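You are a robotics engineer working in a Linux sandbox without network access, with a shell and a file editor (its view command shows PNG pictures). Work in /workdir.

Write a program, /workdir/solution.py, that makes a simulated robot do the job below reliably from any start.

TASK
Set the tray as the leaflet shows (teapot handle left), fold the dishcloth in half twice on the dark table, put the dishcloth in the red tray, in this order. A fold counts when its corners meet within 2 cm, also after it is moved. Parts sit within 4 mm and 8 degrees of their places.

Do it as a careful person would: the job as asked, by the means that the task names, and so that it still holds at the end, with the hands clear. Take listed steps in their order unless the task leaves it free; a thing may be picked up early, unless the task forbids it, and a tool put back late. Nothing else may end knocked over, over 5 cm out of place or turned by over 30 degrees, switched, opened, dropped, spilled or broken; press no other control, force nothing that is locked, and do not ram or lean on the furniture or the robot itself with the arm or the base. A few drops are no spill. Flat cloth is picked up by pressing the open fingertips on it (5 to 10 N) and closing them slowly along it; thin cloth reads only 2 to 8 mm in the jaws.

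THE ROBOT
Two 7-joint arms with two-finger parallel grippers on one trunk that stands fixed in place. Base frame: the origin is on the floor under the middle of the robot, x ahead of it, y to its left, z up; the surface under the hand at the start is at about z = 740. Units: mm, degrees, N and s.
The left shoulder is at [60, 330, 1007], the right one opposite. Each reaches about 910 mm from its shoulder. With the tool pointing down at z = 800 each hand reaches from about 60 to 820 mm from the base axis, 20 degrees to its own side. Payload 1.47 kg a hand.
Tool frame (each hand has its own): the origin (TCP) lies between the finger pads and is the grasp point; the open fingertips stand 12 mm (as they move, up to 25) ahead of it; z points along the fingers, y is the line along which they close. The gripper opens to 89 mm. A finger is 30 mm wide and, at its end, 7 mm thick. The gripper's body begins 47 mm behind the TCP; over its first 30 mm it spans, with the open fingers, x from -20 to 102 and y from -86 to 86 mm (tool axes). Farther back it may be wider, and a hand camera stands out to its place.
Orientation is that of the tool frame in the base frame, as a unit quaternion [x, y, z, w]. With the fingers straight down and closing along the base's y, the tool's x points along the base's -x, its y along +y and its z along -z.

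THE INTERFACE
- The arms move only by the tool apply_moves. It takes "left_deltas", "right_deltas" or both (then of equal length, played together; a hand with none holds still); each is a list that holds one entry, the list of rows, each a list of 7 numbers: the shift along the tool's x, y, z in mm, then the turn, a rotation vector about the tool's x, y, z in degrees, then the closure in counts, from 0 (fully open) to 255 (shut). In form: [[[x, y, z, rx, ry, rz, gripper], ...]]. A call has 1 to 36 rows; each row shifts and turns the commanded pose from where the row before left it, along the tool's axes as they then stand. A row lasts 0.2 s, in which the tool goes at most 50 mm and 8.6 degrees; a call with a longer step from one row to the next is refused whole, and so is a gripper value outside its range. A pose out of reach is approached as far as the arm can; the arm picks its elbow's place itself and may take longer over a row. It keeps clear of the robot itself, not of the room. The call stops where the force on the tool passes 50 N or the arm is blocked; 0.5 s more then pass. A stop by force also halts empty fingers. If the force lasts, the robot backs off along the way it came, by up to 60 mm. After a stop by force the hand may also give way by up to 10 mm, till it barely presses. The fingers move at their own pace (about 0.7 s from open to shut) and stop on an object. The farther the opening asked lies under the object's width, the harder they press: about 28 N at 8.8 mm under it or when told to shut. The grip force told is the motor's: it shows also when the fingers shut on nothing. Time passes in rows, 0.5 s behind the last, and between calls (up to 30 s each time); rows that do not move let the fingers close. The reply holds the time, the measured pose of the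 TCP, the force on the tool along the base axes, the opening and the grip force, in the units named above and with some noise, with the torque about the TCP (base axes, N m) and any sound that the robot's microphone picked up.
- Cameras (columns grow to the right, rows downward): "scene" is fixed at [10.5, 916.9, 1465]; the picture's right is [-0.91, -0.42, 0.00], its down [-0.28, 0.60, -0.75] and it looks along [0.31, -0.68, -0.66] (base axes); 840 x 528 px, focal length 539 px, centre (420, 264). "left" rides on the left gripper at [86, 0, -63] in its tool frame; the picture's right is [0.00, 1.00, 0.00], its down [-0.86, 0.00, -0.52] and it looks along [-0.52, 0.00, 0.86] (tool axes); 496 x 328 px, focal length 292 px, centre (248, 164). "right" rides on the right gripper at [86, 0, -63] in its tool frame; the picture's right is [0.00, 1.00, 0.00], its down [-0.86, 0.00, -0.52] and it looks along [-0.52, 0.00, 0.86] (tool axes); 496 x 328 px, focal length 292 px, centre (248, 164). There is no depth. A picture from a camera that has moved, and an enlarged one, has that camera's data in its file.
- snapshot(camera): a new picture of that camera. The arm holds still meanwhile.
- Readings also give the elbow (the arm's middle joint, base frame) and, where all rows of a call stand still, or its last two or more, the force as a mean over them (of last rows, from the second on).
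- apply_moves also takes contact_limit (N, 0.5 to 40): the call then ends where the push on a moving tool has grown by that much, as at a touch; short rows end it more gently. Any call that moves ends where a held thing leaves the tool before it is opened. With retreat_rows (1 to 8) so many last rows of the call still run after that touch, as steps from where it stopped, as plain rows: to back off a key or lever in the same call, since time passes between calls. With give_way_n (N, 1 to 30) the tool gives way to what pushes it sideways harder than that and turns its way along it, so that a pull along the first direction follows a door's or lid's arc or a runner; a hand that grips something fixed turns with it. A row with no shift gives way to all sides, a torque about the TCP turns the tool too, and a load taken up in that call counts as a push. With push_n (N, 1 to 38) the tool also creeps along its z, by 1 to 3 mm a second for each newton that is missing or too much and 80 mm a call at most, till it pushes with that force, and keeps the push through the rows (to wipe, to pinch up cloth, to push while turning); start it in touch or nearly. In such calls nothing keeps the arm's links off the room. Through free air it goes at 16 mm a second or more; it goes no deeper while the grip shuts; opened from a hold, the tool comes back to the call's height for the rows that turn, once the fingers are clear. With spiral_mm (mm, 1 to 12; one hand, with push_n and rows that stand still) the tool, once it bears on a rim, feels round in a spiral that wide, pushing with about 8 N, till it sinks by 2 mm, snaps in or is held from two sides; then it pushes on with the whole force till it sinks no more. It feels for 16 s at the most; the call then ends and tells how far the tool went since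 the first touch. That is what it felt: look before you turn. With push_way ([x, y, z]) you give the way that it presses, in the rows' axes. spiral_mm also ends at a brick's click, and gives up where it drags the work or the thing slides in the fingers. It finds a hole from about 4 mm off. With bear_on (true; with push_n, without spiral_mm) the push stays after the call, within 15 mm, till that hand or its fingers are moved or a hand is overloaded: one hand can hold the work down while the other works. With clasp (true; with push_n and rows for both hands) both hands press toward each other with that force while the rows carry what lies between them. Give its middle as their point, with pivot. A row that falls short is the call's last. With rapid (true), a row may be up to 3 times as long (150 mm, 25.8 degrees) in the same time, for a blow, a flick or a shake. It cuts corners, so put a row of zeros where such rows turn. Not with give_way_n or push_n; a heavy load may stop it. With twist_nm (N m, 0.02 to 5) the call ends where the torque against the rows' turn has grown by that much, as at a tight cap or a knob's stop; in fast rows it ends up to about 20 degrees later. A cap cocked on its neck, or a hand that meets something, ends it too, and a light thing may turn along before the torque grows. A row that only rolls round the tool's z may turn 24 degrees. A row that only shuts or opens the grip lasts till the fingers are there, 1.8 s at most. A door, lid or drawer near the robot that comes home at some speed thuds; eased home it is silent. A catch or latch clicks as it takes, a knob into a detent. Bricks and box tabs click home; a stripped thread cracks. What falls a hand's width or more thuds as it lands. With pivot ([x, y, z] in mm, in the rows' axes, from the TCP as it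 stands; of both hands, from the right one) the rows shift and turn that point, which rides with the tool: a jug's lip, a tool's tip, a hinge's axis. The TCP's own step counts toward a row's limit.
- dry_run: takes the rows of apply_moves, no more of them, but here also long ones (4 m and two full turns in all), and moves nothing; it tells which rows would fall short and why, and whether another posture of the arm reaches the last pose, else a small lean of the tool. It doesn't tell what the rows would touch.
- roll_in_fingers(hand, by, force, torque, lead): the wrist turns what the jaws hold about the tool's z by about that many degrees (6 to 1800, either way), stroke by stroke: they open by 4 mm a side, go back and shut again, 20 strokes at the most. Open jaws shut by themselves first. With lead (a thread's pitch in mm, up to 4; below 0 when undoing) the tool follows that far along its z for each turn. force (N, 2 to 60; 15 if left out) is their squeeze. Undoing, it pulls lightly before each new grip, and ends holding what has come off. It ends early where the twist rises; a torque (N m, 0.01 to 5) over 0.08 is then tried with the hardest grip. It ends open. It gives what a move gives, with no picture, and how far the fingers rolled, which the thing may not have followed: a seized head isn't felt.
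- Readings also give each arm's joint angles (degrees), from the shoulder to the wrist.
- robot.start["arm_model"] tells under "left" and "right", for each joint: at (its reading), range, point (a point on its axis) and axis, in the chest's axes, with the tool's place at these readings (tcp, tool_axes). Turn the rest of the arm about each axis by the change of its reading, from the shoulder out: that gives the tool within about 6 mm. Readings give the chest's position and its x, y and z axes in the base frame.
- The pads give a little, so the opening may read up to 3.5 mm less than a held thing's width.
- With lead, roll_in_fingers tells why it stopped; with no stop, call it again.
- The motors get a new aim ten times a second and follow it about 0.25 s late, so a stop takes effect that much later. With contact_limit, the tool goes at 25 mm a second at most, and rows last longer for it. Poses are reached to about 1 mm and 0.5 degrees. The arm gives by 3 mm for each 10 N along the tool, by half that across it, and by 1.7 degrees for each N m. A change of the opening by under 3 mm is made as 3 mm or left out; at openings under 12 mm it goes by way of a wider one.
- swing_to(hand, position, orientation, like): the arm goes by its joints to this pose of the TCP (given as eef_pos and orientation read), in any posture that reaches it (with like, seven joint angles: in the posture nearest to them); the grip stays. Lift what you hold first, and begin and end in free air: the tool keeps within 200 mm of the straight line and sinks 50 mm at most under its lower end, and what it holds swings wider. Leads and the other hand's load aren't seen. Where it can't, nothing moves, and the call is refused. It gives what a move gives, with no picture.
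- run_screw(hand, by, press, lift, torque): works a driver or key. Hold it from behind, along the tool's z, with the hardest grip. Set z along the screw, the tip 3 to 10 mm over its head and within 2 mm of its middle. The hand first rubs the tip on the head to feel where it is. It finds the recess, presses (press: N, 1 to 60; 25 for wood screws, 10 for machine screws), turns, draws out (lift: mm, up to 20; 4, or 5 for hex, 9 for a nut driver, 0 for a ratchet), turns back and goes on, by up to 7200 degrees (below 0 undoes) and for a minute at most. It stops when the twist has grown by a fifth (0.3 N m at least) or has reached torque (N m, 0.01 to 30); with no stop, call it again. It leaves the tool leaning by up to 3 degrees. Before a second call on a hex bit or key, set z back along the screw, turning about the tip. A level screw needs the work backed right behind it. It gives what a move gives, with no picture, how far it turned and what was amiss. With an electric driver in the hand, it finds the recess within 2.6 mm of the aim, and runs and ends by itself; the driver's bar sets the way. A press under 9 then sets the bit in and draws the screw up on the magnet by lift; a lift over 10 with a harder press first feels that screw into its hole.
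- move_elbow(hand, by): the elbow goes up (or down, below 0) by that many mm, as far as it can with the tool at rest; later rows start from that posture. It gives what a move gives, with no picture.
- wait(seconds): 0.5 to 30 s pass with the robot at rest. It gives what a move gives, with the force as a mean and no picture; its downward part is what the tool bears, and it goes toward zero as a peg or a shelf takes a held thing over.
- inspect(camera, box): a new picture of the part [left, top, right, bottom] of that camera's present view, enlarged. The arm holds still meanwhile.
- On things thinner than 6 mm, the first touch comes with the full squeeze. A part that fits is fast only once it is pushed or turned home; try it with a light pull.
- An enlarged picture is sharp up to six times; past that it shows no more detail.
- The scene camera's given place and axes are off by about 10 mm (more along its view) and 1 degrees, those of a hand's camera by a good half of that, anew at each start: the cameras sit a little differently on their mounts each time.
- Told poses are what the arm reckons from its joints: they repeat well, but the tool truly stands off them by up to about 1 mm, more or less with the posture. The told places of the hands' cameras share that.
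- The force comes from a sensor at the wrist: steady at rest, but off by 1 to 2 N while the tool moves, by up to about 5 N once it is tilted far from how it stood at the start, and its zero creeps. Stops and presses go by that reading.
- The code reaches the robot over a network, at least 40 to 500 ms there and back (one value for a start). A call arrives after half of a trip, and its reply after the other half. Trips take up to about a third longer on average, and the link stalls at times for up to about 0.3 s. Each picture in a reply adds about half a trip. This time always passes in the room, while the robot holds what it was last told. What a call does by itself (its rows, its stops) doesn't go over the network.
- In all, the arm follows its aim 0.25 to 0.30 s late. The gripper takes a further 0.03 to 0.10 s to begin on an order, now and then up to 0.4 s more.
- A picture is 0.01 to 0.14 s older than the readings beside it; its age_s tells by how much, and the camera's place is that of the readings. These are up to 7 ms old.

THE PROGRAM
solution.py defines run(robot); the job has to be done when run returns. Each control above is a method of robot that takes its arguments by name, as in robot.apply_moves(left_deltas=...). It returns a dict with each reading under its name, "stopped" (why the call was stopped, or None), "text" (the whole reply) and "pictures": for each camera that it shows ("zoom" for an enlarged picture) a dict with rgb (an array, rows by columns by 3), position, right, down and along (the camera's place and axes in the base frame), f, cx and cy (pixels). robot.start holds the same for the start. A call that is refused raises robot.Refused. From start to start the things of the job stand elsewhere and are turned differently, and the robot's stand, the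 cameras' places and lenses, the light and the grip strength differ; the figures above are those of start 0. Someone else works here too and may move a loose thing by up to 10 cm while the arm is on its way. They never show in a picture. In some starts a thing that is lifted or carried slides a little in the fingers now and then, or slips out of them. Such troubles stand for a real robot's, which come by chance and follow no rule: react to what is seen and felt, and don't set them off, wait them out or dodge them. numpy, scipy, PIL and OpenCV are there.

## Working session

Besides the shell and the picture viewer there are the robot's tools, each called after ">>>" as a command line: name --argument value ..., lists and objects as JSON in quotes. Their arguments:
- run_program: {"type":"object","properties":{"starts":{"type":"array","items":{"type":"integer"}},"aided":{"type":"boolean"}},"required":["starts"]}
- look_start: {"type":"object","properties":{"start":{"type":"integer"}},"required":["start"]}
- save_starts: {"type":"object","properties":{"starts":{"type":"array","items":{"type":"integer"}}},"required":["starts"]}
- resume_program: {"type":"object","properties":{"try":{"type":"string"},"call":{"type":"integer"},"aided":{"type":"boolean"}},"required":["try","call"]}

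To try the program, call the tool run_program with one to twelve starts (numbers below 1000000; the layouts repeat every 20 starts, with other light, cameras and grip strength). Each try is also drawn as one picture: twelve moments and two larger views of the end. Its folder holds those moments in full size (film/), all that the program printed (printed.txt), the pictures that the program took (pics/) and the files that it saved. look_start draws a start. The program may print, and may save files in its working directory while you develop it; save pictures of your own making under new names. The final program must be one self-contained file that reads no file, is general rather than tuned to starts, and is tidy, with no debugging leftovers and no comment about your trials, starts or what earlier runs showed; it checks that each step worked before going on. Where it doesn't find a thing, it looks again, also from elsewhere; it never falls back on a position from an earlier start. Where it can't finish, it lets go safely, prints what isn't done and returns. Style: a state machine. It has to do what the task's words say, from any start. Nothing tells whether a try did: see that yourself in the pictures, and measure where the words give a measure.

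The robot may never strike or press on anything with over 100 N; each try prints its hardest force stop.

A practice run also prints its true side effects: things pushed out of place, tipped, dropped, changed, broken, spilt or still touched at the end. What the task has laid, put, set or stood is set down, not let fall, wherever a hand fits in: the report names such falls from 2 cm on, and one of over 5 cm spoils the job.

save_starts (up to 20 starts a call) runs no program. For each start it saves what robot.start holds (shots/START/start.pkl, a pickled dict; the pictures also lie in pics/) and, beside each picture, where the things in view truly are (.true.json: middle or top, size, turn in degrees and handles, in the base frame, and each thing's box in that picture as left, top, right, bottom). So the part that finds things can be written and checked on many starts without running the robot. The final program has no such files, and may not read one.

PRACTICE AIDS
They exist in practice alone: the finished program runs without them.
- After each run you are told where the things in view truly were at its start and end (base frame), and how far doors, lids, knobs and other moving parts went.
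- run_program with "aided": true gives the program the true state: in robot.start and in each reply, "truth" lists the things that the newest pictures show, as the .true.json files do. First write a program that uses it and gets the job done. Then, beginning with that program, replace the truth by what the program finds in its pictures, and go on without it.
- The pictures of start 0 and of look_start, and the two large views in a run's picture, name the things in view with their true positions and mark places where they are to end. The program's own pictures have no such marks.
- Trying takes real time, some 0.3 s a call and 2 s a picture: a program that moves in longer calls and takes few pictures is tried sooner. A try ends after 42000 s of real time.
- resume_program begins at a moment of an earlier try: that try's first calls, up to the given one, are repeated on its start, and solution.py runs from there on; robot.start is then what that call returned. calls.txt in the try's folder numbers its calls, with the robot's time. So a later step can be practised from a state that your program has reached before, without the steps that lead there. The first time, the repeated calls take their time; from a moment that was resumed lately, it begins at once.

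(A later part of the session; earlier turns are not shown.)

```bash
cd /workdir && cat src/f_fold.py && cat dev/mk.sh dev/mkt.sh dev/pars.py dev/c1.py dev/c2.py dev/t1.py
```

```text
# ---------------------------------------------------------------- folding the cloth

class ClothFolding:
    """The states in which both hands fold the dishcloth and lay it in the red tray. Each returns the next.

    The first fold hangs the cloth from its middle line and draws it out double, its open edge toward the robot.
    The second turns the right half over the left, so that all four corners lie at the near left.
    """

    HEM = 48.0              # how much of the edge is gathered for the second fold
    LANDING = 42.0          # how far beyond the fingers that edge comes to lie
    LEFT_REACH = (335, -312)    # the farthest spot at which the left hand can take an edge

    def __init__(self, rig, table, then):
        self.rig, self.left, self.right, self.table, self.then = rig, rig.left, rig.right, table, then
        self.sheet = self.flat = self.hands = self.under = None
        self.folds, self.in_tray = 0, False

    def look_at(self, target, distance, yaw):
        return look_at(self.right, at(target, TABLE), distance, yaw, self.table.hulls())

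    def measure(self, near, distance, height, yaws=(180, 120, 240)):
        """Looks at the cloth, from elsewhere if need be, till a view shows all of it."""
        for farther, yaw in enumerate(yaws):
            view = self.look_at(near, distance + 50 * farther, yaw)
            sheet = view and find_sheet(view, near, TABLE + height)
            if sheet and sheet.whole:
                self.sheet = sheet
                return sheet
            near = sheet.centre if sheet else near
        raise Trouble('the dishcloth was not seen whole')

    def travel(self, arm, goal, width):
        travel(arm, goal, self.table.hulls(), width=width)

    def withdraw_left(self):
        pose = self.left.pose
        self.left.move(pose.raised_to(max(pose.p[2], TABLE + 130)),
                       Pose(np.array([max(pose.p[0], 360), max(pose.p[1] + 200, 180), TABLE + 220]), pose.yaw))

    def find_cloth(self):
        tray = self.table.tray.centre
        for spot in ((450, tray[1] - 350), (450, tray[1] - 550), (620, tray[1] - 350), (400, tray[1] - 200)):
            view = self.look_at(spot, 500, 120)
            self.sheet = view and find_sheet(view, spot)
            if self.sheet:
                return self.find_red_tray if self.right.calibrated else self.fit_camera
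        raise Trouble('the dishcloth was not found')

    def fit_camera(self):
        """Looks at the pattern from three sides, which shows how the camera sits on the hand."""
        near = self.sheet.centre
        views = [self.look_at(near + X * ahead, distance, yaw)
                 for ahead, distance, yaw in ((0, 440, 270), (20, 480, 180), (60, 440, 90))]
        sightings = [(view, find_sheet(view, near)) for view in views if view]
        sightings = [(view, sheet) for view, sheet in sightings if sheet]
        if len(sightings) > 1:
            calibrate_on_cloth(self.right, *zip(*sightings))
        if not self.right.calibrated:
            raise Trouble("the dishcloth's pattern was not seen well")
        return self.find_red_tray

    def locate_red_tray(self):
        known, cloth = self.table.red_tray, self.sheet.centre
        for spot in [known.centre] * bool(known) + [cloth - Y * 270, cloth - Y * 400, cloth + [150, -270, 0]]:
            view = self.look_at(spot, 430, 180)
            red = view and find_red_tray(view, spot)
            if red:
                self.table.red_tray = red
                return red
        raise Trouble('the red tray was not found')

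    def find_red_tray(self):
        self.locate_red_tray()
        return self.assess

    def assess(self):
        """Tells from the cloth's size how far the folding has got."""
        sheet = self.measure(self.sheet.centre + X * 60, 440, 1.5, (90, 180, 270))
        if sheet.size.min() > 230 and (not self.flat or sheet.measures(self.flat.size, 35, 15)):
            self.flat, self.folds = self.flat or sheet, 0
            return self.take_middle
        if not self.flat:
            raise Trouble('the dishcloth does not lie open')
        if self.table.red_tray.holds(sheet.centre[None]):
            return self.check_in_tray
        return self.check_double if sheet.size[1] > 0.75 * self.flat.size[1] else self.check_stack

    def take_middle(self):
        """Pinches both ends of the middle line."""
        sheet = self.sheet
        right, left = (sheet.middle(end + sheet.y * inward, sheet.x)
                       for end, inward in zip(sheet.ends(sheet.centre, sheet.y), (22, -22)))
        yaw = heading(left - right)
        self.hands = Hands(self.rig, {self.right: Hold(right, yaw), self.left: Hold(left, yaw)})
        for arm, hold in self.hands.holds.items():
            self.travel(arm, hold.pose(100, 46), 46)
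        self.confirm_unmoved()
        self.hands.pinch(46)
        if not self.hands.have_cloth():
            raise Trouble('the fingers did not get hold of the dishcloth')
        return self.lay_double

    def confirm_unmoved(self):
        """Sees, from over the cloth, that its squares still are where they were measured."""
        squares = blue_squares(Plan(self.right.look(), self.sheet.centre, 220))
        gaps = np.linalg.norm(squares[:, None] - self.sheet.squares, axis=2)
        if not len(squares) or np.percentile(gaps.min(1), 70) > 8:
            raise Trouble('the dishcloth is not where it was')

    def lay_double(self):
        """Lifts the cloth till both halves hang, and draws them out on the table beside the red tray."""
        hands, red, length = self.hands, self.table.red_tray, self.sheet.size[0] / 2 - 27
        half = apart(*(hold.p for hold in hands.holds.values())) / 2
        x = min(red.centre[0] - 85, self.LEFT_REACH[0]) + 140
        y = max(red.hull()[:, 1].max() + 44, self.LEFT_REACH[1]) + self.sheet.size[1] / 2
        hands.holds = {self.right: Hold(at((x, y - half), TABLE), 90), self.left: Hold(at((x, y + half), TABLE), 90)}
        run = X * (1.15 * length + 25)
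        hands.must(lambda arm, hold: [arm.pose.raised_to(hold.pose(length + 15).p[2]), hold.pose(length + 15, 0, -run)],
                   pace=25, hold=4)
        hands.must(lambda arm, hold: [hold.pose(length - 15, 0, X * 40 - run), hold.pose(10)], pace=18, hold=1)
        hands.move(lambda arm, hold: [Step(width=25), Step(rows=2), arm.pose.shifted([25, 0, 12]),
                                      arm.pose.shifted([30, 0, 80])], pace=15)
        self.withdraw_left()
        self.sheet.centre = at((x - 70, y), TABLE)
        return self.check_double

    def check_double(self):
        """Halves that are out of line make the outline longer or wider than half the cloth."""
        sheet = self.measure(self.sheet.centre, 340, 3)
        self.folds = int(sheet.measures(self.flat.size / [2, 1], (8, 30), (15, 22)))
        if not self.folds:
            raise Trouble("the first fold's corners do not meet")
        return self.take_edge

    def take_edge(self):
        """Grips the right edge, the right hand by the crease and the left by the loose corners."""
        sheet, hem = self.sheet, self.HEM
        near, far = sheet.ends(sheet.centre - sheet.y * 105, sheet.x)
        holds = {self.right: Hold(sheet.ends(far - sheet.x * 25, sheet.y)[0] + sheet.y * hem, sheet.turn + 180, -14),
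                 self.left: Hold(sheet.ends(near + sheet.x * 28, sheet.y)[0] + sheet.y * hem, sheet.turn)}
        self.hands = grip = EdgeGrip(self.rig, holds, -sheet.y, hem + 5, 2)
        self.travel(self.right, grip.over(self.right, 100), grip.opening)
        self.travel(self.left, grip.over(self.left, 110).shifted(Y * 150), grip.opening)
        self.left.move(grip.over(self.left, 100))
        self.confirm_unmoved()
        grip.take()
        if not grip.have_cloth() or self.left.width < 3.3:
            grip.give_back()
            raise Trouble('the fingers did not get both plies of the dishcloth')
        return self.turn_over

    def turn_over(self):
        """Carries the edge over the left half, and follows that half's corner, which slides a little meanwhile."""
        sheet, hands = self.sheet, self.hands
        x, y, starts = sheet.x, sheet.y, hands.holds
        hands.holds = {arm: hold._replace(p=sheet.ends(hold.p, y)[1] - y * self.LANDING - x) for arm, hold in starts.items()}
        hands.must(lambda arm, hold: [starts[arm].pose(25, 0, y * 15), starts[arm].pose(48, 0, y * 45),
                                      hold.pose(48, 0, -y * 42), hold.pose(25, 0, -y * 16), hold.pose(16, 0, -y * 9)],
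                   pace=12, hold=2)
        self.under = sheet.corner(-1, 1)
        for attempt in range(3):
            corner = find_corner(self.left.look(), self.under, -x, y)
            slide = 0 * X if corner is None else corner - self.under
            if attempt and np.linalg.norm(slide) < 2:
                break
            self.under = self.under + slide
            hands.shift(slide)
            hands.must(lambda arm, hold: [hold.pose(13)], pace=6, hold=2)
        return self.smooth

    def smooth(self):
        """Opens the jaws forward and brushes the gathered edge flat with the trailing fingers, twice."""
        hands, y = self.hands, self.sheet.y
        hands.move(lambda arm, hold: [Step(hold.pose(13, w, y * (w - 4) / 2), w) for w in (14, 24, 35, 46)], pace=12, hold=2)
        hands.move(lambda arm, hold: [hold.pose(11, 46, y * 21), hold.pose(11, 46, y * 61)], pace=6, hold=1)
        hands.move(lambda arm, hold: [hold.pose(50, 46, y * 61), Step(hold.pose(50, 12, -y * 32), 12)], pace=25, hold=1)
        hands.move(lambda arm, hold: [hold.pose(13, 12, -y * 32), hold.pose(12, 12, y * 22)], pace=8, hold=1)
        self.left.move(Step(rows=8), push_n=10, bear_on=True)
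        hands.rise(60, 12)
        self.withdraw_left()
        self.sheet.centre = self.sheet.centre + y * self.sheet.size[1] / 4
        return self.check_stack

    def stagger(self):
        """The way from the top ply's corner, known by its pattern, to the corner of the whole stack."""
        flat, sheet = self.flat, self.sheet
        margin = flat.corner(1, -1) - flat.last_square(1, -1)
        top = sheet.last_square(-1, 1) - turned(margin, sheet.turn - flat.turn)
        return sheet.corner(-1, 1) - top

    def is_neat(self):
        return self.sheet.measures(self.flat.size / 2, 25, 26) and np.linalg.norm(self.stagger()) < 20

    def check_stack(self):
        self.measure(self.sheet.centre, 330, 9)
        self.folds = 1 + self.is_neat()
        return self.take_stack

    def take_stack(self):
        """Grips all four plies by the second crease while the left hand holds the corners down."""
        sheet = self.sheet
        self.locate_red_tray()
        crease, open_edge = sheet.ends(sheet.centre, sheet.y)
        hold = Hold(crease + sheet.y * 72, sheet.turn + 180, -10)
        self.hands = grip = EdgeGrip(self.rig, {self.right: hold}, -sheet.y, 82, 4)
        self.travel(self.right, grip.over(self.right, 110), grip.opening)
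        self.confirm_unmoved()
        self.right.move(grip.over(self.right, 45))
        if PIN:
            pin = Hold(sheet.ends(open_edge - sheet.y * 28, sheet.x)[0] + sheet.x * 24, sheet.turn, -20)
            self.travel(self.left, pin.pose(100, 0, Y * 120), 0)
            self.left.move(pin.pose(50), pin.pose(10), pace=20, hold=1)
            self.left.move(Step(rows=4), push_n=8, bear_on=True)
        grip.take()
        if PIN:
            self.left.move(self.left.pose.shifted(Z * 25), pace=15)
            self.withdraw_left()
        if not grip.have_cloth(4.5):
            grip.give_back()
            raise Trouble('the fingers did not get all plies of the folded dishcloth')
        return self.lay_in_tray

    def lay_in_tray(self):
        """Draws the stack over the tray's rim, lets the arch spring open and pats it flat."""
        red, arm = self.table.red_tray, self.right
        hold, y = Hold(red.centre, red.turn + 180), way(red.turn + 90)
        path = ((220, 55), (140, 62), (85, 55), (27, 38), (3, 22), (0, 18))
        self.hands.must(lambda *_: [hold.pose(height, 0, y * behind) for behind, height in path], pace=15, hold=1)
        arm.move(*[Step(hold.pose(18, w, -y * (w - 12) / 2), w) for w in (36, 60, 85)], hold=3)
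        arm.move(arm.pose.shifted(Z * 60), Step(hold.pose(60, 0, -y * 32), 0, 4), pace=15, hold=1)
        arm.move(hold.pose(16, 0, -y * 32), pace=8, hold=1)
        arm.move(Step(rows=3), push_n=4)
        self.hands.rise(70, 20)
        self.sheet.centre = red.centre
        return self.check_in_tray

    def check_in_tray(self):
        sheet = self.measure(self.sheet.centre, 330, 14)
        self.in_tray = self.table.red_tray.holds(sheet.edge)
        self.folds = min(self.folds, 1 + self.is_neat())
        return self.then

    def let_go(self):
        """Lowers cloth that is still held, opens the fingers and lifts both hands clear."""
        holding = [arm for arm in (self.left, self.right) if arm.asked < 1 < arm.width]
        if holding:
            self.rig.move({arm: [arm.pose.raised_to(TABLE + 40)] for arm in holding}, pace=5, contact_limit=8)
            self.rig.move({arm: [Step(width=40)] for arm in holding}, hold=3)
        self.rig.move({arm: [arm.pose.raised_to(max(arm.pose.p[2], TABLE + 140))] for arm in (self.left, self.right)}, pace=20)
        if self.left.pose.p[1] < 170:
            self.withdraw_left()

    def recover(self):
        self.let_go()
        return self.find_cloth
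cd /workdir; cat src/[a-f]_*.py dev/devtools.py dev/keys.py dev/c1.py dev/pars.py dev/c2.py > solution.py; python3 -c "import solution"
cd /workdir; cat src/[a-f]_*.py dev/devtools.py dev/keys.py dev/c1.py dev/pars.py dev/t1.py > solution.py; python3 -c "import solution"
PARS={k:dict(PIN=k in (1,8,11)) for k in range(20)}
PIN=True
def corners(rig):
    rig.reply=rig.robot.wait(seconds=.5)
    t=[t for t in rig.reply['truth'] if t['name']=='dishcloth'] or [t for t in rig.truth if t['name']=='dishcloth']
    return np.array(t[0]['own_corners'])[[1,0,2,3]],t[0]
def rep(rig,tag):
    c,t=corners(rig); d=np.linalg.norm(c[:,None]-c,axis=2); d2=np.linalg.norm((c[:,None]-c)[...,:2],axis=2)
    log(tag,'|'.join(' '.join(str(int(round(v))) for v in q) for q in c[[0,2,3]]-c[1]),'max',int(d.max()),int(d2.max())); return c
ZS=[]
def shot(view,c,half,label):
    p=Plan(view,c,half,half/120); im=np.ascontiguousarray((p.rgb*(.4+.6*p.seen[...,None]))[::-1,::-1,::-1][:240,:240]).astype(np.uint8)
    cv2.putText(im,label,(3,18),0,.6,(0,255,255),2); ZS.append(im); cv2.imwrite('z.png',np.hstack(ZS))
LAST={}
_look2=Arm.look
def look2(self,label=''):
    import inspect as I
    LAST[self.name]=v=_look2(self,label or I.stack()[1].function); return v
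Arm.look=look2
_fc=find_corner
def find_corner(view,near,x,y):
    c=_fc(view,near,x,y); t=corners(view.arm.rig)[0]
    log(' cor',None if c is None else ((c-near)[:2].round().tolist(),(c-t[1])[:2].round().tolist())); return c
def cloth_job(rig,table,par):
    globals().update(par); log('PAR',par)
    job=ClothFolding(rig,table,None); state=job.find_cloth; fails=0; L,R=rig.left,rig.right
    L.go_to_rest()
    while state:
        n=state.__name__
        try: state=state()
        except Trouble as e:
            fails+=1; log('TROUBLE',n,e,'pic',len(META),L.width,R.width,job.sheet and job.sheet.size); shot(LAST['right'],job.sheet.centre,200,n)
            if fails>2: break
            state=e.remedy or job.recover; continue
        if n=='assess': log(' flat',job.sheet.size.round(),'mg',(job.flat.corner(1,-1)-job.flat.last_square(1,-1))[:2].round(),'red',table.red_tray.centre[:2].round(),table.red_tray.turn)
        if n=='check_double': c,_=corners(rig); log(' e1',(c[:2]-c[2:]).astype(int)[:,:2].tolist(),job.sheet.size.round())
        if n in('take_edge','take_stack'): log('w',L.width,R.width)
        if n=='turn_over': c=rep(rig,' down'); shot(LAST['left'],at(c[1]-Y*45+X*30,745),75,'down')
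        if n in('check_stack','check_in_tray','nudge'):
            c=rep(rig,n[-5:].upper()); s=job.sheet; log(' size',s.size.round(),'stag',job.stagger()[:2].round(),'toperr',(s.corner(-1,1)-job.stagger()-c[2])[:2].round(),job.folds,int(job.in_tray)); shot(LAST['right'],s.centre,125,n[-5:])
TC={0:(530,0),4:(530,0),6:(530,0),14:(530,0),17:(530,0),1:(630,0),16:(630,0),19:(630,0),2:(630,-100),5:(630,-100),13:(630,-100),18:(630,-100),3:(580,-50),7:(630,50),11:(630,50),8:(580,50),9:(580,0),10:(530,100),12:(530,50),15:(580,100)}
def run(robot):
    import traceback
    rig=Rig(robot); rig.truth=[]; table=Table()
    try:
        rig.right.go_to_rest(); rig.left.go_to_rest()
        tea=TraySetting(rig,table,None); tea.find_tray(); tea.find_leaflet(); tea.measure_tray()
        table.leaflet=np.vstack([table.leaflet,[[table.tray.centre[0]-150,table.tray.centre[1]-60,130,815]]])
        cloth_job(rig,table,PARS[start_no(robot)])
    except Exception: log(traceback.format_exc())
    finally: dump()
KINDS={'clay teapot':TEAPOT,'tea strainer':STRAINER,'teapot lid':TEAPOT_LID,'green tea caddy':CADDY,'caddy lid':CADDY_LID,'tasting cup':CUP}
def tfoot(t):
    f=at(t['centre'],t['foot_top_z'][0]); return f+turned([12.8,26.7,0],t['yaw']) if t['name']=='clay teapot' else f
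def terr(rig,part):
    T=[t for t in rig.truth or [] if KINDS.get(t['name']) is part.kind]
    if not T: return None
    t=min(T,key=lambda t:apart(tfoot(t),part.foot)); return np.round(part.foot-tfoot(t),1).tolist()+([round(wrap(part.turn-t['yaw']+90))] if part.kind is TEAPOT else [])+[t.get('tilt')]
def tea_job(rig,table):
    tea=TraySetting(rig,table,None); L=rig.left
    state=tea.find_tray; fails=0
    while state:
        n=state.__name__; t0=rig.reply['time_s']
        try: state=state()
        except Trouble as e:
            fails+=1; L.look('trouble'); log('TROUBLE',n,e,t0,'pic',len(META),tea.part and terr(rig,tea.part),L.width,L.pose.p)
            if fails>3 or n=='survey': break
            state=e.remedy or tea.recover; continue
        if n=='grip': f0=tea.held.foot
        if n=='carry':
            e=terr(rig,tea.held.now())
            if e and (np.linalg.norm(e[:3])>2.5 or e[-1]>2) or (f0!=tea.held.foot).any(): log('slide',tea.part.kind.name,len(META),tea.held.foot-f0,'err',e)
        if n=='check':
            e=terr(rig,replace(tea.part,foot=at(table.tray.ring(LEAFLET[8-len(tea.todo)].ring),tea.part.foot[2]),turn=90))
            if e and (np.linalg.norm(e[:3])>2.5 or e[-1]>1): log('off',tea.part.kind.name,e)
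    log('TEA END',len(tea.todo),rig.reply['time_s'],PUTS); return not tea.todo
def run(robot):
    import traceback
    rig=Rig(robot); rig.truth=[]; table=Table()
    try:
        rig.right.go_to_rest(); rig.left.go_to_rest()
        if tea_job(rig,table):
            rig.left.move(rig.left.pose.raised_to(1000)); log(' pics',len(META))
            cloth_job(rig,table,PARS[start_no(robot)])
    except Exception: log(traceback.format_exc())
    finally: dump()
_mv2=Rig.move; PUTS=[]
def move2(self,paths,*a,**k):
    p0=self.left.pose.p; s=_mv2(self,paths,*a,**k)
    if k.get('contact_limit')==5: PUTS.append(round(self.left.pose.p[2]-paths[self.left][0].p[2]-16))
    return s
Rig.move=move2
```

```bash
cd /workdir && cat src/d_cloth.py
```

```text
# ---------------------------------------------------------------- seeing the cloth

def blueness(plan):
    rgb = plan.blur(plan.rgb, 0.8) + 8
    return np.log(rgb[..., 2] / rgb[..., 0])


def blue_squares(plan):
    """The dark squares of the check pattern: the largest group of blue spots at the pattern's pitch."""
    blue = blueness(plan)
    spots = plan.blur(blue, 2.5) - plan.blur(blue, 7)
    inside = cv2.erode(plan.seen.astype(np.uint8), plan.disc(8), borderValue=0) > 0
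    cells = plan.peaks(np.where(inside & (plan.blur(blue, 2.5) > 0.2), spots, 0), 0.12, 9)
    if len(cells) < 6:
        return np.zeros((0, 3))
    gaps = np.linalg.norm(cells[:, None] - cells, axis=2) * plan.scale
    linked = (abs(gaps - 30) < 6).astype(int)
    linked *= ((linked @ linked * (abs(gaps - 42) < 7)) >= 2).any(1)
    groups = connected_components(linked * linked.T, directed=False)[1]
    cells = cells[groups == np.bincount(groups).argmax()]
    i, j = cells.T
    steps = [(spots[i + a, j + b] - spots[i - a, j - b])
             / (4 * spots[i, j] - 2 * spots[i + a, j + b] - 2 * spots[i - a, j - b]) for a, b in ((1, 0), (0, 1))]
    return plan.place(cells + np.clip(np.transpose(steps), -0.5, 0.5))


class Sheet:
    """The cloth's outline, with the rectangle round it: x and y are that rectangle's axes."""

    def __init__(self, edge, squares, whole):
        self.edge, self.squares, self.whole = edge, squares, whole
        centre, _, angle = cv2.minAreaRect(edge[:, :2].astype(np.float32))
        self.centre, self.turn = at(centre, edge[0, 2]), (angle + 45) % 90 - 45
        self.x, self.y = way(self.turn), way(self.turn + 90)
        self.size = np.array([np.ptp(edge @ self.x), np.ptp(edge @ self.y)])

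    def ends(self, point, axis):
        """Where the line through the point along the axis leaves the cloth, behind and ahead."""
        along, aside = (self.edge - point) @ axis, (self.edge - point) @ np.cross(Z, axis)
        along = along[abs(aside) < abs(aside).min() + 10]
        middle = (along.min() + along.max()) / 2
        return point + axis * np.median(along[along <= middle]), point + axis * np.median(along[along >= middle])

    def middle(self, point, axis):
        return np.mean(self.ends(point, axis), axis=0)

    def corner(self, sx, sy):
        """The outline's corner on the side of these signs of x and y."""
        return self.edge[(self.edge @ (sx * self.x + sy * self.y)).argmax()]

    def last_square(self, sx, sy):
        """Where the top ply's last row of squares meets its last column, on the side of these signs."""
        axes = np.array([sx * self.x, sy * self.y])
        spots = (self.squares - self.centre) @ axes.T
        last = spots[spots.sum(1).argmax()]
        return self.centre + spots[np.linalg.norm(spots - last, axis=1) < 50].max(0) @ axes

    def measures(self, size, under, over):
        return bool(np.all((self.size > size - under) & (self.size < size + over)))


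def find_sheet(view, near, z=TABLE + 1.5):
    """The cloth as this view shows it, or None."""
    plan = Plan(view, at(near, z), 330)
    squares = blue_squares(plan)
    if len(squares) < 6:
        return None
    checked = np.zeros(plan.seen.shape, np.uint8)
    cv2.fillConvexPoly(checked, cv2.convexHull(plan.cell(squares)[:, ::-1].astype(np.int32)), 1)
    blue, light = blueness(plan), plan.rgb.mean(2)
    white, bright = np.percentile(blue[checked > 0], 15), np.median(light[checked > 0])
    around = cv2.dilate(checked, plan.disc(70)) & plan.seen
    ground = np.median(blue[(around > 0) & (blue < white - 0.15)])
    mask = around & (blue > white - min((white - ground) / 2, 0.35)) & (light > 0.3 * bright)
    mask = cv2.morphologyEx(mask, cv2.MORPH_OPEN, plan.disc(3))
    labels = cv2.connectedComponents(mask, connectivity=4)[1]
    mask = (labels == np.bincount(labels[(checked & mask) > 0]).argmax()).astype(np.uint8)
    contour = max(cv2.findContours(mask, cv2.RETR_EXTERNAL, cv2.CHAIN_APPROX_NONE)[0], key=len)[:, 0, ::-1]
    hidden = cv2.dilate(1 - around, plan.disc(3))[tuple(contour.T)] > 0
    return Sheet(plan.place(contour), squares, hidden.mean() < 0.02)


def calibrate_on_cloth(arm, views, sheets):
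    """Fits the camera's mount to the pattern's squares, seen in several views of the whole cloth."""
    marks = sheets[0].squares - sheets[0].centre
    sightings = []
    for view, sheet in zip(views, sheets):
        gaps = np.linalg.norm((sheet.squares - sheet.centre)[:, None] - marks, axis=2)
        good = gaps.min(1) < 11
        sightings.append((view, gaps.argmin(1)[good], view.project(sheet.squares[good]), sheet.centre[2]))
    calibrate(arm, sightings)


def find_corner(view, near, x, y):
    """The cloth's corner that points along x + y, within 25 mm of near; or None."""
    plan = Plan(view, near, 60, 0.5)
    offsets = plan.place(np.indices(plan.seen.shape).transpose(1, 2, 0)) - near
    along_x, along_y = offsets @ x, offsets @ y
    tone = plan.blur(shade(plan.rgb, 2 * BLUE - RED), 0.6)
    cloth, table = tone[plan.seen & (along_x < -12) & (along_y < -12)], tone[plan.seen & (along_x > 20)]
    if min(len(cloth), len(table)) < 200 or np.median(cloth) < np.median(table) + 0.4:
        return None
    mask = plan.seen & (tone > (np.median(cloth) + np.median(table)) / 2)
    mask = cv2.morphologyEx(mask.astype(np.uint8), cv2.MORPH_OPEN, plan.disc(1))
    labels = cv2.connectedComponents(mask)[1]
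    mask = (mask > 0) & (np.bincount(labels.ravel())[labels] > 600)
    if not mask.any():
        return None
    offset = offsets[mask][(along_x + along_y)[mask].argmax()]
    return near + offset if np.linalg.norm(offset) < 25 else None


class RedTray(NamedTuple):
    centre: np.ndarray
    turn: float

    HALF, HEIGHT = np.array([120.0, 100.0]), 30.0

    def hull(self):
        rim = turned(rectangle(self.HALF - 4)[0][::3], self.turn) + self.centre
        return np.array([(x, y, 5, TABLE + self.HEIGHT) for x, y, _ in rim])

    def holds(self, points):
        return bool(np.all(abs(turned(points - self.centre, -self.turn)[:, :2]) < self.HALF))


def find_red_tray(view, near):
    """The red tray as this view shows it, or None."""
    slopes = Slopes(Plan(view, at(near, TABLE + RedTray.HEIGHT), 400, 2.5), RED - GREEN)
    score, centre, turn = slopes.best(*rectangle(RedTray.HALF), range(-90, 90, 2))
    return RedTray(at(centre, TABLE), turn) if score > 0.5 else None


# ---------------------------------------------------------------- handling the cloth

class Hold(NamedTuple):
    """Where and how a hand holds the cloth; p is the spot under the fingertips."""
    p: np.ndarray
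    yaw: float
    pitch: float = 0.0

    def moved(self, by):
        return self._replace(p=self.p + by)

    def pose(self, height, width=0.0, shift=0.0, roll=0.0):
        """The pose with the lowest edge of the fingertips this high over the table."""
        point = at(self.p + shift, TABLE + height + 15 * abs(np.sin(np.radians(self.pitch))))
        return tips_at(point, width, self.yaw, self.pitch, roll)


class Hands:
    """One hand or both, each with its hold, moving as one."""

    def __init__(self, rig, holds):
        self.rig, self.holds = rig, holds

    def move(self, steps, **options):
        """Runs steps(arm, hold) on each arm."""
        return self.rig.move({arm: steps(arm, hold) for arm, hold in self.holds.items()}, **options)

    def must(self, steps, **options):
        stop = self.move(steps, **options)
        if stop:
            raise Trouble(f'a move at the dishcloth was stopped ({stop})')

    def shift(self, by):
        self.holds = {arm: hold.moved(by) for arm, hold in self.holds.items()}

    def press(self, force, rows):
        self.move(lambda arm, hold: [Step(rows=rows)], push_n=force, bear_on=True)

    def rise(self, by, pace=15):
        self.move(lambda arm, hold: [arm.pose.shifted(Z * by)], pace=pace, hold=1)

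    def have_cloth(self, least=1.0):
        return all(least < arm.width < 16 for arm in self.holds)

    def pinch(self, opening):
        """Gathers a single ply into a ridge under each hand, shuts on it and lifts it a little."""
        self.must(lambda arm, hold: [Step(hold.pose(40, opening), opening)], hold=2)
        self.must(lambda arm, hold: [hold.pose(4, opening)], pace=8, hold=1)
        self.press(7, 3)
        widths = np.linspace(opening, 14, int((opening - 14) / 6) + 2)[1:]
        self.move(lambda arm, hold: [Step(arm.pose.shifted(Z * (fingertip(w) - fingertip(opening))), w) for w in widths]
                  + [Step(width=0)], hold=2, push_n=7, bear_on=True)
        self.move(lambda arm, hold: [hold.pose(35)], pace=15, hold=1)


class EdgeGrip(Hands):
    """A grip on all plies of an edge, of which a plain pinch takes only the top one.

    One finger stays on the cloth at the hold. The other starts on the table beyond the edge, which lies toward out,
    and shoves the edge up into an arch between the jaws.
    """

    FORCE, OUTER_SHARE = 10.0, 0.3

    def __init__(self, rig, holds, out, opening, plies):
        super().__init__(rig, holds)
        self.out, self.opening, self.plies = out, opening, plies
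        self.drop = dict.fromkeys(holds, 0.85 * plies)      # how far the outer fingertip stands below the inner

    def roll(self, arm, width):
        side = np.sign(way(self.holds[arm].yaw + 90) @ self.out)
        return float(-side * np.degrees(self.drop[arm] / (max(width, 20) + 7)))

    def over(self, arm, height):
        return self.holds[arm].pose(height, self.opening, self.out * self.opening / 2, self.roll(arm, self.opening))

    def outer_share(self, arm, unloaded):
        """The share of the hand's push that its outer finger bears."""
        force, torque = np.array([arm.reading('force'), arm.reading('ft_torque')]) - unloaded
        torque = torque * 1000 - np.cross(arm.pose.axes[:, 2] * fingertip(arm.width), force)
        return 0.5 + torque @ np.cross(self.out, Z) / max(force[2], 1) / (arm.width + 7)

    def bear_down(self):
        """Presses the open fingers down, and rolls each hand till both its fingers bear."""
        self.must(lambda arm, hold: [Step(self.over(arm, 25), self.opening)], hold=2)
        self.must(lambda arm, hold: [self.over(arm, 2 * self.plies + 4)], pace=8, hold=3)
        unloaded = {arm: [arm.reading('force'), arm.reading('ft_torque')] for arm in self.holds}
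        self.press(self.FORCE, 7)
        for _ in range(4):
            excess = {arm: self.outer_share(arm, unloaded[arm]) - self.OUTER_SHARE for arm in self.holds}
            uneven = [arm for arm in self.holds if abs(excess[arm]) >= 0.13]
            if not uneven:
                break
            before = {arm: self.roll(arm, self.opening) for arm in self.holds}
            for arm in uneven:
                self.drop[arm] -= np.clip(2 * excess[arm], -0.8, 0.8)
            self.move(lambda arm, hold: [arm.pose.rolled(self.roll(arm, self.opening) - before[arm])],
                      hold=5, push_n=self.FORCE, bear_on=True)

    def stroke(self, widths, force):
        """Takes the jaws through these openings while the inner fingers stay where they are."""
        def step(arm, width):
            first, last = max(arm.asked, 4), max(width, 4)
            pose = arm.pose.rolled(self.roll(arm, last) - self.roll(arm, first))
            return Step(pose.shifted(arm.pose.axes[:, 2] * (fingertip(first) - fingertip(last))
                                     + self.out * (last - first) / 2), width)

        self.move(lambda arm, hold: [step(arm, width) for width in widths], hold=2, push_n=force, bear_on=True)

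    def take(self):
        self.bear_down()
        last = 8 + 3 * self.plies
        self.stroke([*np.linspace(self.opening, last, int((self.opening - last) / 5) + 2)[1:], 0], self.FORCE)
        self.move(lambda arm, hold: [hold.pose(16 + 2 * self.plies)], pace=8, hold=2)

    def give_back(self):
        """Sets the edge down and spreads it out again."""
        self.move(lambda arm, hold: [hold.pose(2 * self.plies + 2)], pace=8, hold=1)
        self.press(5, 5)
        self.stroke(np.linspace(14, self.opening, int(self.opening / 6)), 5)
        self.rise(70)
```

```bash
cd /workdir && cat src/b_things.py src/e_tea.py
```

```text
# ---------------------------------------------------------------- the tea things

RED, GREEN, BLUE = np.eye(3)


class Rim(NamedTuple):
    """A level circle that the cameras measure."""
    height: float       # above the foot
    edges: tuple        # radius of each edge, and +1 or -1 as it gets lighter or darker outward
    tone: np.ndarray    # the colour in which the edges show
    face: float         # a radius at which the thing's own colour shows


@dataclass(frozen=True, eq=False)
class Kind:
    """The shape of a round part. Heights count from its foot."""
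    name: str
    colour: str
    width: float        # across the place where it is gripped
    grip: float         # height of the fingertips in that grip
    rim: Rim
    hull: tuple         # upright cylinders (x, y, radius, top) that enclose it

    @property
    def top(self):
        return max(c[3] for c in self.hull)


TEAPOT = Kind('teapot', 'red', 68.6, 56.5, Rim(64, ((27.4, 1),), RED, 31), (
    (0, 0, 46, 44), (0, 0, 40, 52), (0, 0, 34.3, 64),
    (55, 0, 10, 51), (70, 0, 11, 57), (85, 0, 13, 64), (0, -50, 9, 50), (0, -63, 8, 61)))
STRAINER = Kind('strainer', 'white', 59, 30, Rim(36, ((23.9, 1), (29.5, -1)), BLUE, 27), ((0, 0, 29.5, 36),))
TEAPOT_LID = Kind('teapot lid', 'red', 18, 17, Rim(9.5, ((29.5, -1),), RED, 22), ((0, 0, 29.5, 12), (0, 0, 9, 32)))
CADDY = Kind('caddy', 'green', 50.5, 48, Rim(70, ((20.0, 1),), BLUE, 10), ((0, 0, 25.5, 70),))
CADDY_LID = Kind('caddy lid', 'green', 52, 5, Rim(20, ((25.5, -1),), GREEN - RED / 2, 15), ((0, 0, 26, 20),))
CUP = Kind('cup', 'white', 48.5, 32, Rim(50, ((21.3, 1), (24.5, -1)), BLUE, 23), ((0, 0, 24.5, 50),))
TEA_SET = {TEAPOT: 1, STRAINER: 1, TEAPOT_LID: 1, CADDY: 1, CADDY_LID: 1, CUP: 4}

TRAY_HALF = np.array([87.0, 135.0])
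TRAY_FLOOR, RING_TOP = TABLE + 8, TABLE + 12.4
RINGS = np.array([(34, 20, 34.2), (40, -88.2, 28.7),                    # x, y and radius on the tray
                  (-52.3, 96, 23.7), (-52.3, 32, 23.7), (-52.3, -32, 23.7), (-52.3, -96, 23.7)])


@dataclass(eq=False)
class Part:
    """A part where it stands; turn is the heading of the teapot's handle."""
    kind: Kind
    foot: np.ndarray
    turn: float = 0.0
    placed: bool = False

    def hull(self):
        hull = np.array(self.kind.hull, float)
        centres = turned(hull[:, :3] * [1, 1, 0], self.turn) + self.foot
        return np.c_[centres[:, :2], hull[:, 2], hull[:, 3] + self.foot[2]]

    def underside(self):
        """Points that bound the part from below while it is carried."""
        return np.array([at(c, self.foot[2]) + c[2] * way(a) for c in self.hull() for a in range(0, 360, 45)])


@dataclass
class Tray:
    centre: np.ndarray
    turn: float = 0.0

    def ring(self, index):
        return self.centre + turned(at(RINGS[index], RING_TOP - TABLE), self.turn)

    def hull(self):
        spots = [(x, y, 0) for x in np.linspace(-79, 79, 10) for y in np.linspace(-127, 127, 15)]
        return np.array([(x, y, 10, TABLE + 16) for x, y, _ in turned(spots, self.turn) + self.centre])


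def clearance(points, hulls):
    """The least gap between the points and the upright cylinders."""
    beside = np.linalg.norm(points[:, None, :2] - hulls[:, :2], axis=2) - hulls[:, 2]
    return float(np.maximum(beside, points[:, None, 2] - hulls[:, 3]).min())


def opening_for(kind):
    return min(kind.width + 16, 84)


def hand_gap(pose, width, hulls):
    """The room round a hand at this pose; the fingers may come nearer to things than the rest."""
    points = pose.to_base(hand_points(width))
    fingers = 2 * len(finger_points(width))
    return min(clearance(points[:fingers], hulls), clearance(points[fingers:], hulls) / 2,
               (points[fingers:, 2].min() - TABLE) / 2)


def grasp_pose(part, yaw, pitch):
    return tips_at(part.foot + Z * part.kind.grip, part.kind.width, yaw, pitch)


class Grasp(NamedTuple):
    """The hand's yaws for taking a part and for setting it down, and its pitch."""
    take: float
    put: float
    pitch: float


def plan_grasp(arm, part, goal, hulls):
    """The grasp with the most room round the hand, where the part stands and where it is to stand."""
    def merit(thing, yaw, pitch, width):
        pose = grasp_pose(thing, yaw, pitch)
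        if not (arm.reaches(pose) and arm.reaches(pose.shifted(Z * 90))):
            return -1e3
        return min(hand_gap(pose, width, hulls), 14) - abs(arm.polar(pose)[2] - 180) / 100

    if part.kind is TEAPOT:
        offsets = [side + skew for side in (90, 270) for skew in range(-30, 31, 15)]
        takes, puts = np.add(offsets, part.turn), np.add(offsets, goal.turn)
    else:
        takes = puts = np.arange(0, 360, 10.0)
    best = None
    for pitch in (0, 10, -10, 20, -20, 30):
        take = np.array([merit(part, yaw, pitch, opening_for(part.kind)) for yaw in takes])
        put = np.array([merit(goal, yaw, pitch, part.kind.width + 8) for yaw in puts])
        score = np.minimum.outer(take, put) + np.add.outer(take, put) / 4 - abs(pitch) / 3
        if part.kind is TEAPOT:
            score = np.where(np.eye(len(takes)), score, -1e4)
        i, j = np.unravel_index(score.argmax(), score.shape)
        if best is None or score[i, j] > best[0]:
            best = score[i, j], min(take[i], put[j]), takes[i], puts[j], pitch
        if best[0] > 18 - (abs(pitch) + 10) / 3:
            break
    if best[1] < -3:
        raise Trouble(f'there is no room or reach to move the {part.kind.name}')
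    return Grasp(*best[2:])


def travel(arm, goal, hulls, load=None, width=None):
    """Goes up, across and down to the goal, as low as the things on the way allow."""
    start = arm.pose
    points = hand_points(max(arm.width, width or 0))
    if load is not None:
        points = np.vstack([points, (load.underside() - start.p) @ start.axes])
    for height in np.arange(min(start.p[2], goal.p[2]), TABLE + 340, 15).tolist() + [TABLE + 340]:
        ends = [q.raised_to(max(height, q.p[2])) for q in (start, goal)]
        if all(clearance(q.to_base(points), hulls) > 18 for q in arm.route(*ends, 18)[:-1]):
            break
    stop = arm.move(ends[0], *[Step(q, width) for q in arm.route(*ends)], goal, pace=40, hold=1)
    if stop:
        raise Trouble(f'the way was not free ({stop})')


def look_at(arm, target, distance, yaw, hulls):
    """A picture of the target from above, or None where the arm has no such pose."""
    pose = arm.vantage(target, distance, yaw)
    if pose is None or clearance(pose.to_base(hand_points(OPEN)), hulls) < 20:
        return None
    travel(arm, pose, hulls)
    return arm.look()


# ---------------------------------------------------------------- setting the tray

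class Place(NamedTuple):
    """A place in the leaflet. Heights count from the tray's floor."""
    kind: Kind
    ring: int
    seat: float         # height of the part's foot when it sits there
    brim: float         # height of what it has to pass into or over
    play: float = 2.5   # how far above its seat the hand may feel a touch when it has gone in
    push: float = 0.0   # N with which it is pushed home


LEAFLET = (Place(TEAPOT, 0, 0, 5), Place(STRAINER, 0, 30, 64, play=12), Place(TEAPOT_LID, 0, 59, 66, play=4),
           Place(CADDY, 1, 0, 5), Place(CADDY_LID, 1, 56, 70, play=11, push=15),
           *(Place(CUP, k, 0, 5) for k in (5, 4, 3, 2)))
HANDLE_LEFT = 90.0
SQUEEZE = 11.0      # how far under a part's width the jaws are driven


class Table:
    """What is known to stand on the table."""

    def __init__(self):
        self.tray, self.red_tray, self.leaflet, self.parts = None, None, None, []

    @property
    def loose(self):
        return [part for part in self.parts if not part.placed]

    def hulls(self, *but):
        hulls = [[[0, 0, 0, 0]], self.tray and self.tray.hull(), self.red_tray and self.red_tray.hull(), self.leaflet]
        return np.vstack([h for h in hulls if h is not None] + [part.hull() for part in self.parts if part not in but])

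    def on_ring(self, index):
        """The parts that are set on this ring, from the bottom up."""
        return sorted((part for part in self.parts if part.placed and apart(part.foot, self.tray.ring(index)) < 15),
                      key=lambda part: part.foot[2])

    def sight_loose(self, view, kinds, near, half):
        """The parts of these kinds that the view shows standing on the bare table."""
        taken = self.hulls(*self.loose)
        return [s for kind in kinds for s in find_parts(view, kind, at(near, TABLE), half)
                if clearance(s.part.foot[None], taken) > 12]

    def move_tray(self, tray):
        for part in self.parts:
            if part.placed:
                part.foot = tray.centre + turned(part.foot - self.tray.centre, tray.turn - self.tray.turn)
                part.turn += tray.turn - self.tray.turn
        self.tray = tray

    def take_stock(self, sightings, wanted):
        """Takes for the loose parts those on which two views agree. Returns the kinds that are still missing."""
        def votes(one):
            return sum(s.score - 0.45 for s in sightings
                       if s.part.kind is one.part.kind and apart(s.part.foot, one.part.foot) < 5)

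        missing, found = list(wanted), []
        for sighting in sorted(sightings, key=lambda s: (-votes(s), -s.score)):
            part = sighting.part
            if votes(sighting) > 0.6 and part.kind in missing and all(apart(part.foot, p.foot) > 40 for p in found):
                missing.remove(part.kind)
                found.append(part)
        self.parts = [part for part in self.parts if part.placed] + found
        return missing

    def update(self, view):
        """Follows the loose parts in a close view. Returns those that it shows."""
        shown = []
        for part in self.loose:
            sighting = sight_part(view, part.kind, part.foot, 5)
            if not sighting and fit_rim(view, part.kind.rim, part.foot).seen > 0.8:
                others = [p for p in self.loose if p is not part]
                sighting = next((s for s in self.sight_loose(view, [part.kind], part.foot, 120)
                                 if s.score > 0.6 and all(apart(s.part.foot, p.foot) > 45 for p in others)), None)
            if sighting:
                part.foot = sighting.part.foot
                part.turn = sighting.part.turn if sighting.score > 0.55 else part.turn
                shown.append(part)
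        return shown


class TraySetting:
    """The states in which the left hand sets the tray. Each returns the next."""

    SURVEY = (((-140, -90), 400, 180), ((-140, 150), 400, 180), ((-20, 270), 420, 180), ((120, 170), 450, 180),
              ((-110, -40), 380, 270), ((-100, 220), 380, 90), ((80, 260), 400, 90), ((-200, 60), 330, 270),
              ((60, -100), 450, 180), ((-60, 380), 420, 180))
    PROBES = [0 * X] + [r * way(a) for r, angles in ((2.4, (0, 180, 90, 270)), (4.8, range(0, 360, 45)), (7.2, (0, 180)))
                        for a in angles]

    def __init__(self, rig, table, then):
        self.arm, self.table, self.then = rig.left, table, then
        self.todo = list(LEAFLET)
        self.part = self.goal = self.grasp = self.held = None

    @property
    def place(self):
        return self.todo[0]

    def look_at(self, target, distance, yaw):
        return look_at(self.arm, target, distance, yaw, self.table.hulls())

    def find_tray(self):
        for spot in ((520, 230), (520, 60), (520, 400), (650, 230)):
            view = self.look_at(at(spot, TABLE), 540, 180)
            tray = view and find_tray(view, at(spot, TABLE))
            if tray:
                self.table.move_tray(tray)
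                return self.find_leaflet
        raise Trouble('the bamboo tray was not found')

    def find_leaflet(self):
        table = self.table
        for shift in ((100, -20), (120, 130), (120, -170), (220, 0)):
            view = self.look_at(table.tray.centre + at(shift, 0), 540, 180)
            leaflet = view and find_leaflet(view, table.tray)
            if leaflet is not None:
                table.leaflet = leaflet
                return self.measure_tray
        raise Trouble('the leaflet was not found')

    def measure_tray(self):
        """Measures the rings from three sides, which also shows how the camera sits on the hand."""
        table, sightings = self.table, []
        for shift, distance, yaw in (((0, 20), 300, 270), ((0, 0), 250, 180), ((0, -20), 300, 90)):
            view = self.look_at(table.tray.centre + at(shift, 0), distance, yaw)
            rings = view and see_rings(view, fit_tray(view, table.tray), 2.5)
            if rings:
                sightings.append((view, np.array(list(rings)), view.project(list(rings.values())), RING_TOP))
        if not self.arm.calibrated and len(sightings) == 3:
            calibrate(self.arm, sightings)
        if not (self.arm.calibrated and sightings):
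            raise Trouble("the tray's rings were not seen well")
        rings = [ring for view, ids, pixels, z in sightings for ring in zip(ids, view.onto(pixels, z))]
        table.move_tray(tray_through(rings, table.tray))
        for part in table.on_ring(self.place.ring)[-1:]:
            fits = [fit_rim(view, part.kind.rim, part.foot, 5) for view, *_ in sightings]
            part.foot = np.mean([fit.foot for fit in fits if fit.good] or [part.foot], axis=0)
        return self.survey

    def survey(self):
        """Looks round the tray till all parts that are not yet on it are found."""
        table, wanted, sightings = self.table, [place.kind for place in self.todo], []
        missing = wanted
        for shift, distance, yaw in self.SURVEY:
            view = self.look_at(table.tray.centre + at(shift, 0), distance, yaw)
            if view:
                sightings += table.sight_loose(view, set(wanted), table.tray.centre + at(shift, 0), 380)
                missing = table.take_stock(sightings, wanted)
            if not missing:
                return self.choose
        raise Trouble(f'the {missing[0].name} was not found')

    def choose(self):
        """Takes up the leaflet's next step."""
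        if not self.todo:
            return self.then
        if abs(self.arm.reading('joint angles')[2]) > 35:
            self.arm.move(self.arm.pose.raised_to(max(self.arm.pose.p[2], TABLE + 230)))
            self.arm.go_to_rest()
        ring = self.table.tray.ring(self.place.ring)
        self.part = min((p for p in self.table.loose if p.kind is self.place.kind), key=lambda p: apart(p.foot, ring))
        return self.approach

    def seat(self):
        """The part as it is to sit."""
        below = self.table.on_ring(self.place.ring)
        centre = self.table.tray.ring(self.place.ring)
        if below:
            centre = 0.25 * centre + 0.75 * below[-1].foot
        return Part(self.place.kind, at(centre, TRAY_FLOOR + self.place.seat), HANDLE_LEFT + self.table.tray.turn)

    def approach(self):
        """Goes over the part and sees whether it and its neighbours still stand where they stood."""
        table, part, kind = self.table, self.part, self.part.kind
        before = np.array([p.foot for p in table.loose])
        self.grasp = plan_grasp(self.arm, part, self.seat(), table.hulls(part, *table.on_ring(self.place.ring)))
        hover = grasp_pose(part, self.grasp.take, self.grasp.pitch).shifted(Z * (kind.top - kind.grip + 70))
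        travel(self.arm, hover, table.hulls(), width=opening_for(kind))
        if part not in table.update(self.arm.look()):
            raise Trouble(f'the {kind.name} is not where it was')
        return self.approach if abs(before - [p.foot for p in table.loose]).max() > 8 else self.grip

    def grip(self):
        arm, part, kind = self.arm, self.part, self.part.kind
        pose = grasp_pose(part, self.grasp.take, self.grasp.pitch)
        above = pose.shifted(Z * (kind.top - kind.grip + 15))
        arm.move(above, hold=1)
        arm.settle(above)
        fit = fit_rim(arm.look(), kind.rim, part.foot)
        if fit.support < 0.4 or apart(fit.foot, part.foot) > 4:
            raise Trouble(f'the {kind.name} is not where it was')
        arm.move(pose, pace=5, contact_limit=6)
        if arm.pose.p[2] > pose.p[2] + 4:
            raise Trouble(f'the fingers met something above the {kind.name}')
        arm.move(Step(width=kind.width - SQUEEZE, rows=2), hold=2)
        if abs(arm.width - kind.width + 1) > 3.5:
            raise Trouble(f'the fingers did not shut squarely on the {kind.name}')
        self.held = Held(arm, part)
        return self.carry

    def carry(self):
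        arm, table, held = self.arm, self.table, self.held
        arm.move(arm.pose.shifted(Z * 20), pace=10, hold=1)
        held.check()
        goal = self.seat()
        over = replace(goal, foot=at(goal.foot, TRAY_FLOOR + self.place.brim + 28))
        travel(arm, held.pose_for(over, self.grasp.put), table.hulls(self.part), load=held.now())
        view = arm.look()
        held.follow(view)
        rings = see_rings(view, table.tray, 4)
        if any(apart(centre, table.tray.ring(k)) > 2.5 for k, centre in rings.items()):
            table.move_tray(tray_through(list(rings.items()), table.tray))
        return self.set_down

    def set_down(self):
        """Lowers the part till it touches; where it lands on the brim, it is lifted and tried a little aside."""
        arm, held, place, goal = self.arm, self.held, self.place, self.seat()
        for shift in self.PROBES:
            pose = held.pose_for(goal, self.grasp.put).shifted(turned(shift, self.grasp.put))
            above = pose.shifted(Z * (place.brim - place.seat + 5))
            arm.move(arm.pose.raised_to(max(arm.pose.p[2], above.p[2])), above, hold=1)
            arm.settle(above)
            arm.move(pose.shifted(-Z * 16), pace=2.5, contact_limit=5)
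            held.check()
            if arm.pose.p[2] < pose.p[2] + place.play:
                break
        else:
            raise Trouble(f'the {place.kind.name} did not go into its place')
        if place.push:
            arm.move(Step(rows=10), push_n=place.push)
        self.part.foot, self.part.turn = goal.foot, goal.turn
        arm.move(Step(width=place.kind.width + 8), hold=2)
        self.held = None
        arm.move(arm.pose.shifted(Z * (place.kind.top - place.kind.grip + 65)), pace=20, hold=1)
        return self.check

    def check(self):
        """Sees whether the part sits in its place; if not, it is taken again."""
        part, goal, view = self.part, self.seat(), self.arm.look()
        fit = fit_rim(view, part.kind.rim, part.foot, 6)
        if fit.support < 0.4:
            raise Trouble(f'the {part.kind.name} is not where it was set')
        part.foot = fit.foot
        if part.kind is TEAPOT:
            part.turn = handle_heading(view, part.foot)[0]
        if apart(part.foot, goal.foot) > (4 if self.place.seat else 3.2) or abs(wrap(part.turn - goal.turn)) > 5.5:
            raise Trouble(f'the {part.kind.name} does not sit in its place', self.approach)
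        part.placed = True
        self.todo.pop(0)
        self.table.update(view)
        return self.choose

    def let_go(self):
        """Sets a part that is still held back where it was taken, and lifts the open hand clear."""
        arm, held, self.held = self.arm, self.held, None
        if held and held.holds:
            with suppress(Trouble):
                travel(arm, held.pose.shifted(Z * 25), self.table.hulls(held.part), load=held.now())
            arm.move(arm.pose.shifted(Z * (TABLE - held.now().foot[2] - 10)), pace=5, contact_limit=5)
        if self.part:
            arm.move(Step(width=min(max(arm.width, self.part.kind.width) + 8, OPEN)), hold=2)
        arm.move(arm.pose.raised_to(max(arm.pose.p[2], TABLE + 170)), Step(width=OPEN), pace=20)

    def recover(self):
        self.let_go()
        return self.find_tray


class Held:
    """A part in the hand: its foot and its axis in the tool's frame."""

    SLIDES = ((0, 0), (0, 6), (0, -6), (0, 12), (0, -12), (7, 0), (-7, 0), (7, 8), (-7, 8), (0, 18))

    def __init__(self, arm, part):
        self.arm, self.part, self.pose = arm, part, arm.pose
        self.foot = (part.foot - arm.pose.p) @ arm.pose.axes * [1, 0, 1]
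        self.axis = Z @ arm.pose.axes
        self.first = self.measure(arm.look())

    def measure(self, view, slides=((0, 0),)):
        """Foot and axis as the view shows them, sought at each of these slides in turn; or None."""
        pose = view.pose
        for x, z in slides:
            fit = fit_rim(view, self.part.kind.rim, pose.to_base(self.foot + [x, 0, z]), 5, loose=True)
            if fit.seen > 0.4 and fit.support > (0.95 if x or z else 0.8):
                return (fit.foot - pose.p) @ pose.axes, fit.axis @ pose.axes
        return None

    @property
    def holds(self):
        return self.arm.width > self.part.kind.width - SQUEEZE + 2.5

    def check(self):
        if not self.holds:
            raise Trouble(f'the {self.part.kind.name} slipped out of the fingers')

    def follow(self, view):
        """Takes account of a slide in the fingers."""
        self.check()
        last = self.measure(view, self.SLIDES)
        if self.first and last:
            slide, tilt = np.subtract(last, self.first)
            if np.linalg.norm(slide) > 3.5 or np.linalg.norm(tilt) > 0.09:
                self.foot, self.axis = self.foot + slide * [1, 0, 1], self.axis + tilt

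    def now(self):
        pose = self.arm.pose
        return replace(self.part, foot=pose.to_base(self.foot), turn=self.part.turn + pose.yaw - self.pose.yaw)

    def pose_for(self, goal, yaw):
        """The pose of the hand with which the part stands upright as the goal."""
        if self.part.kind is TEAPOT:
            yaw = self.pose.yaw + goal.turn - self.part.turn
        pose = Pose(goal.foot, yaw, float(np.degrees(np.arctan2(self.axis[0], -self.axis[2]))))
        return pose.shifted(-pose.axes @ self.foot)
```

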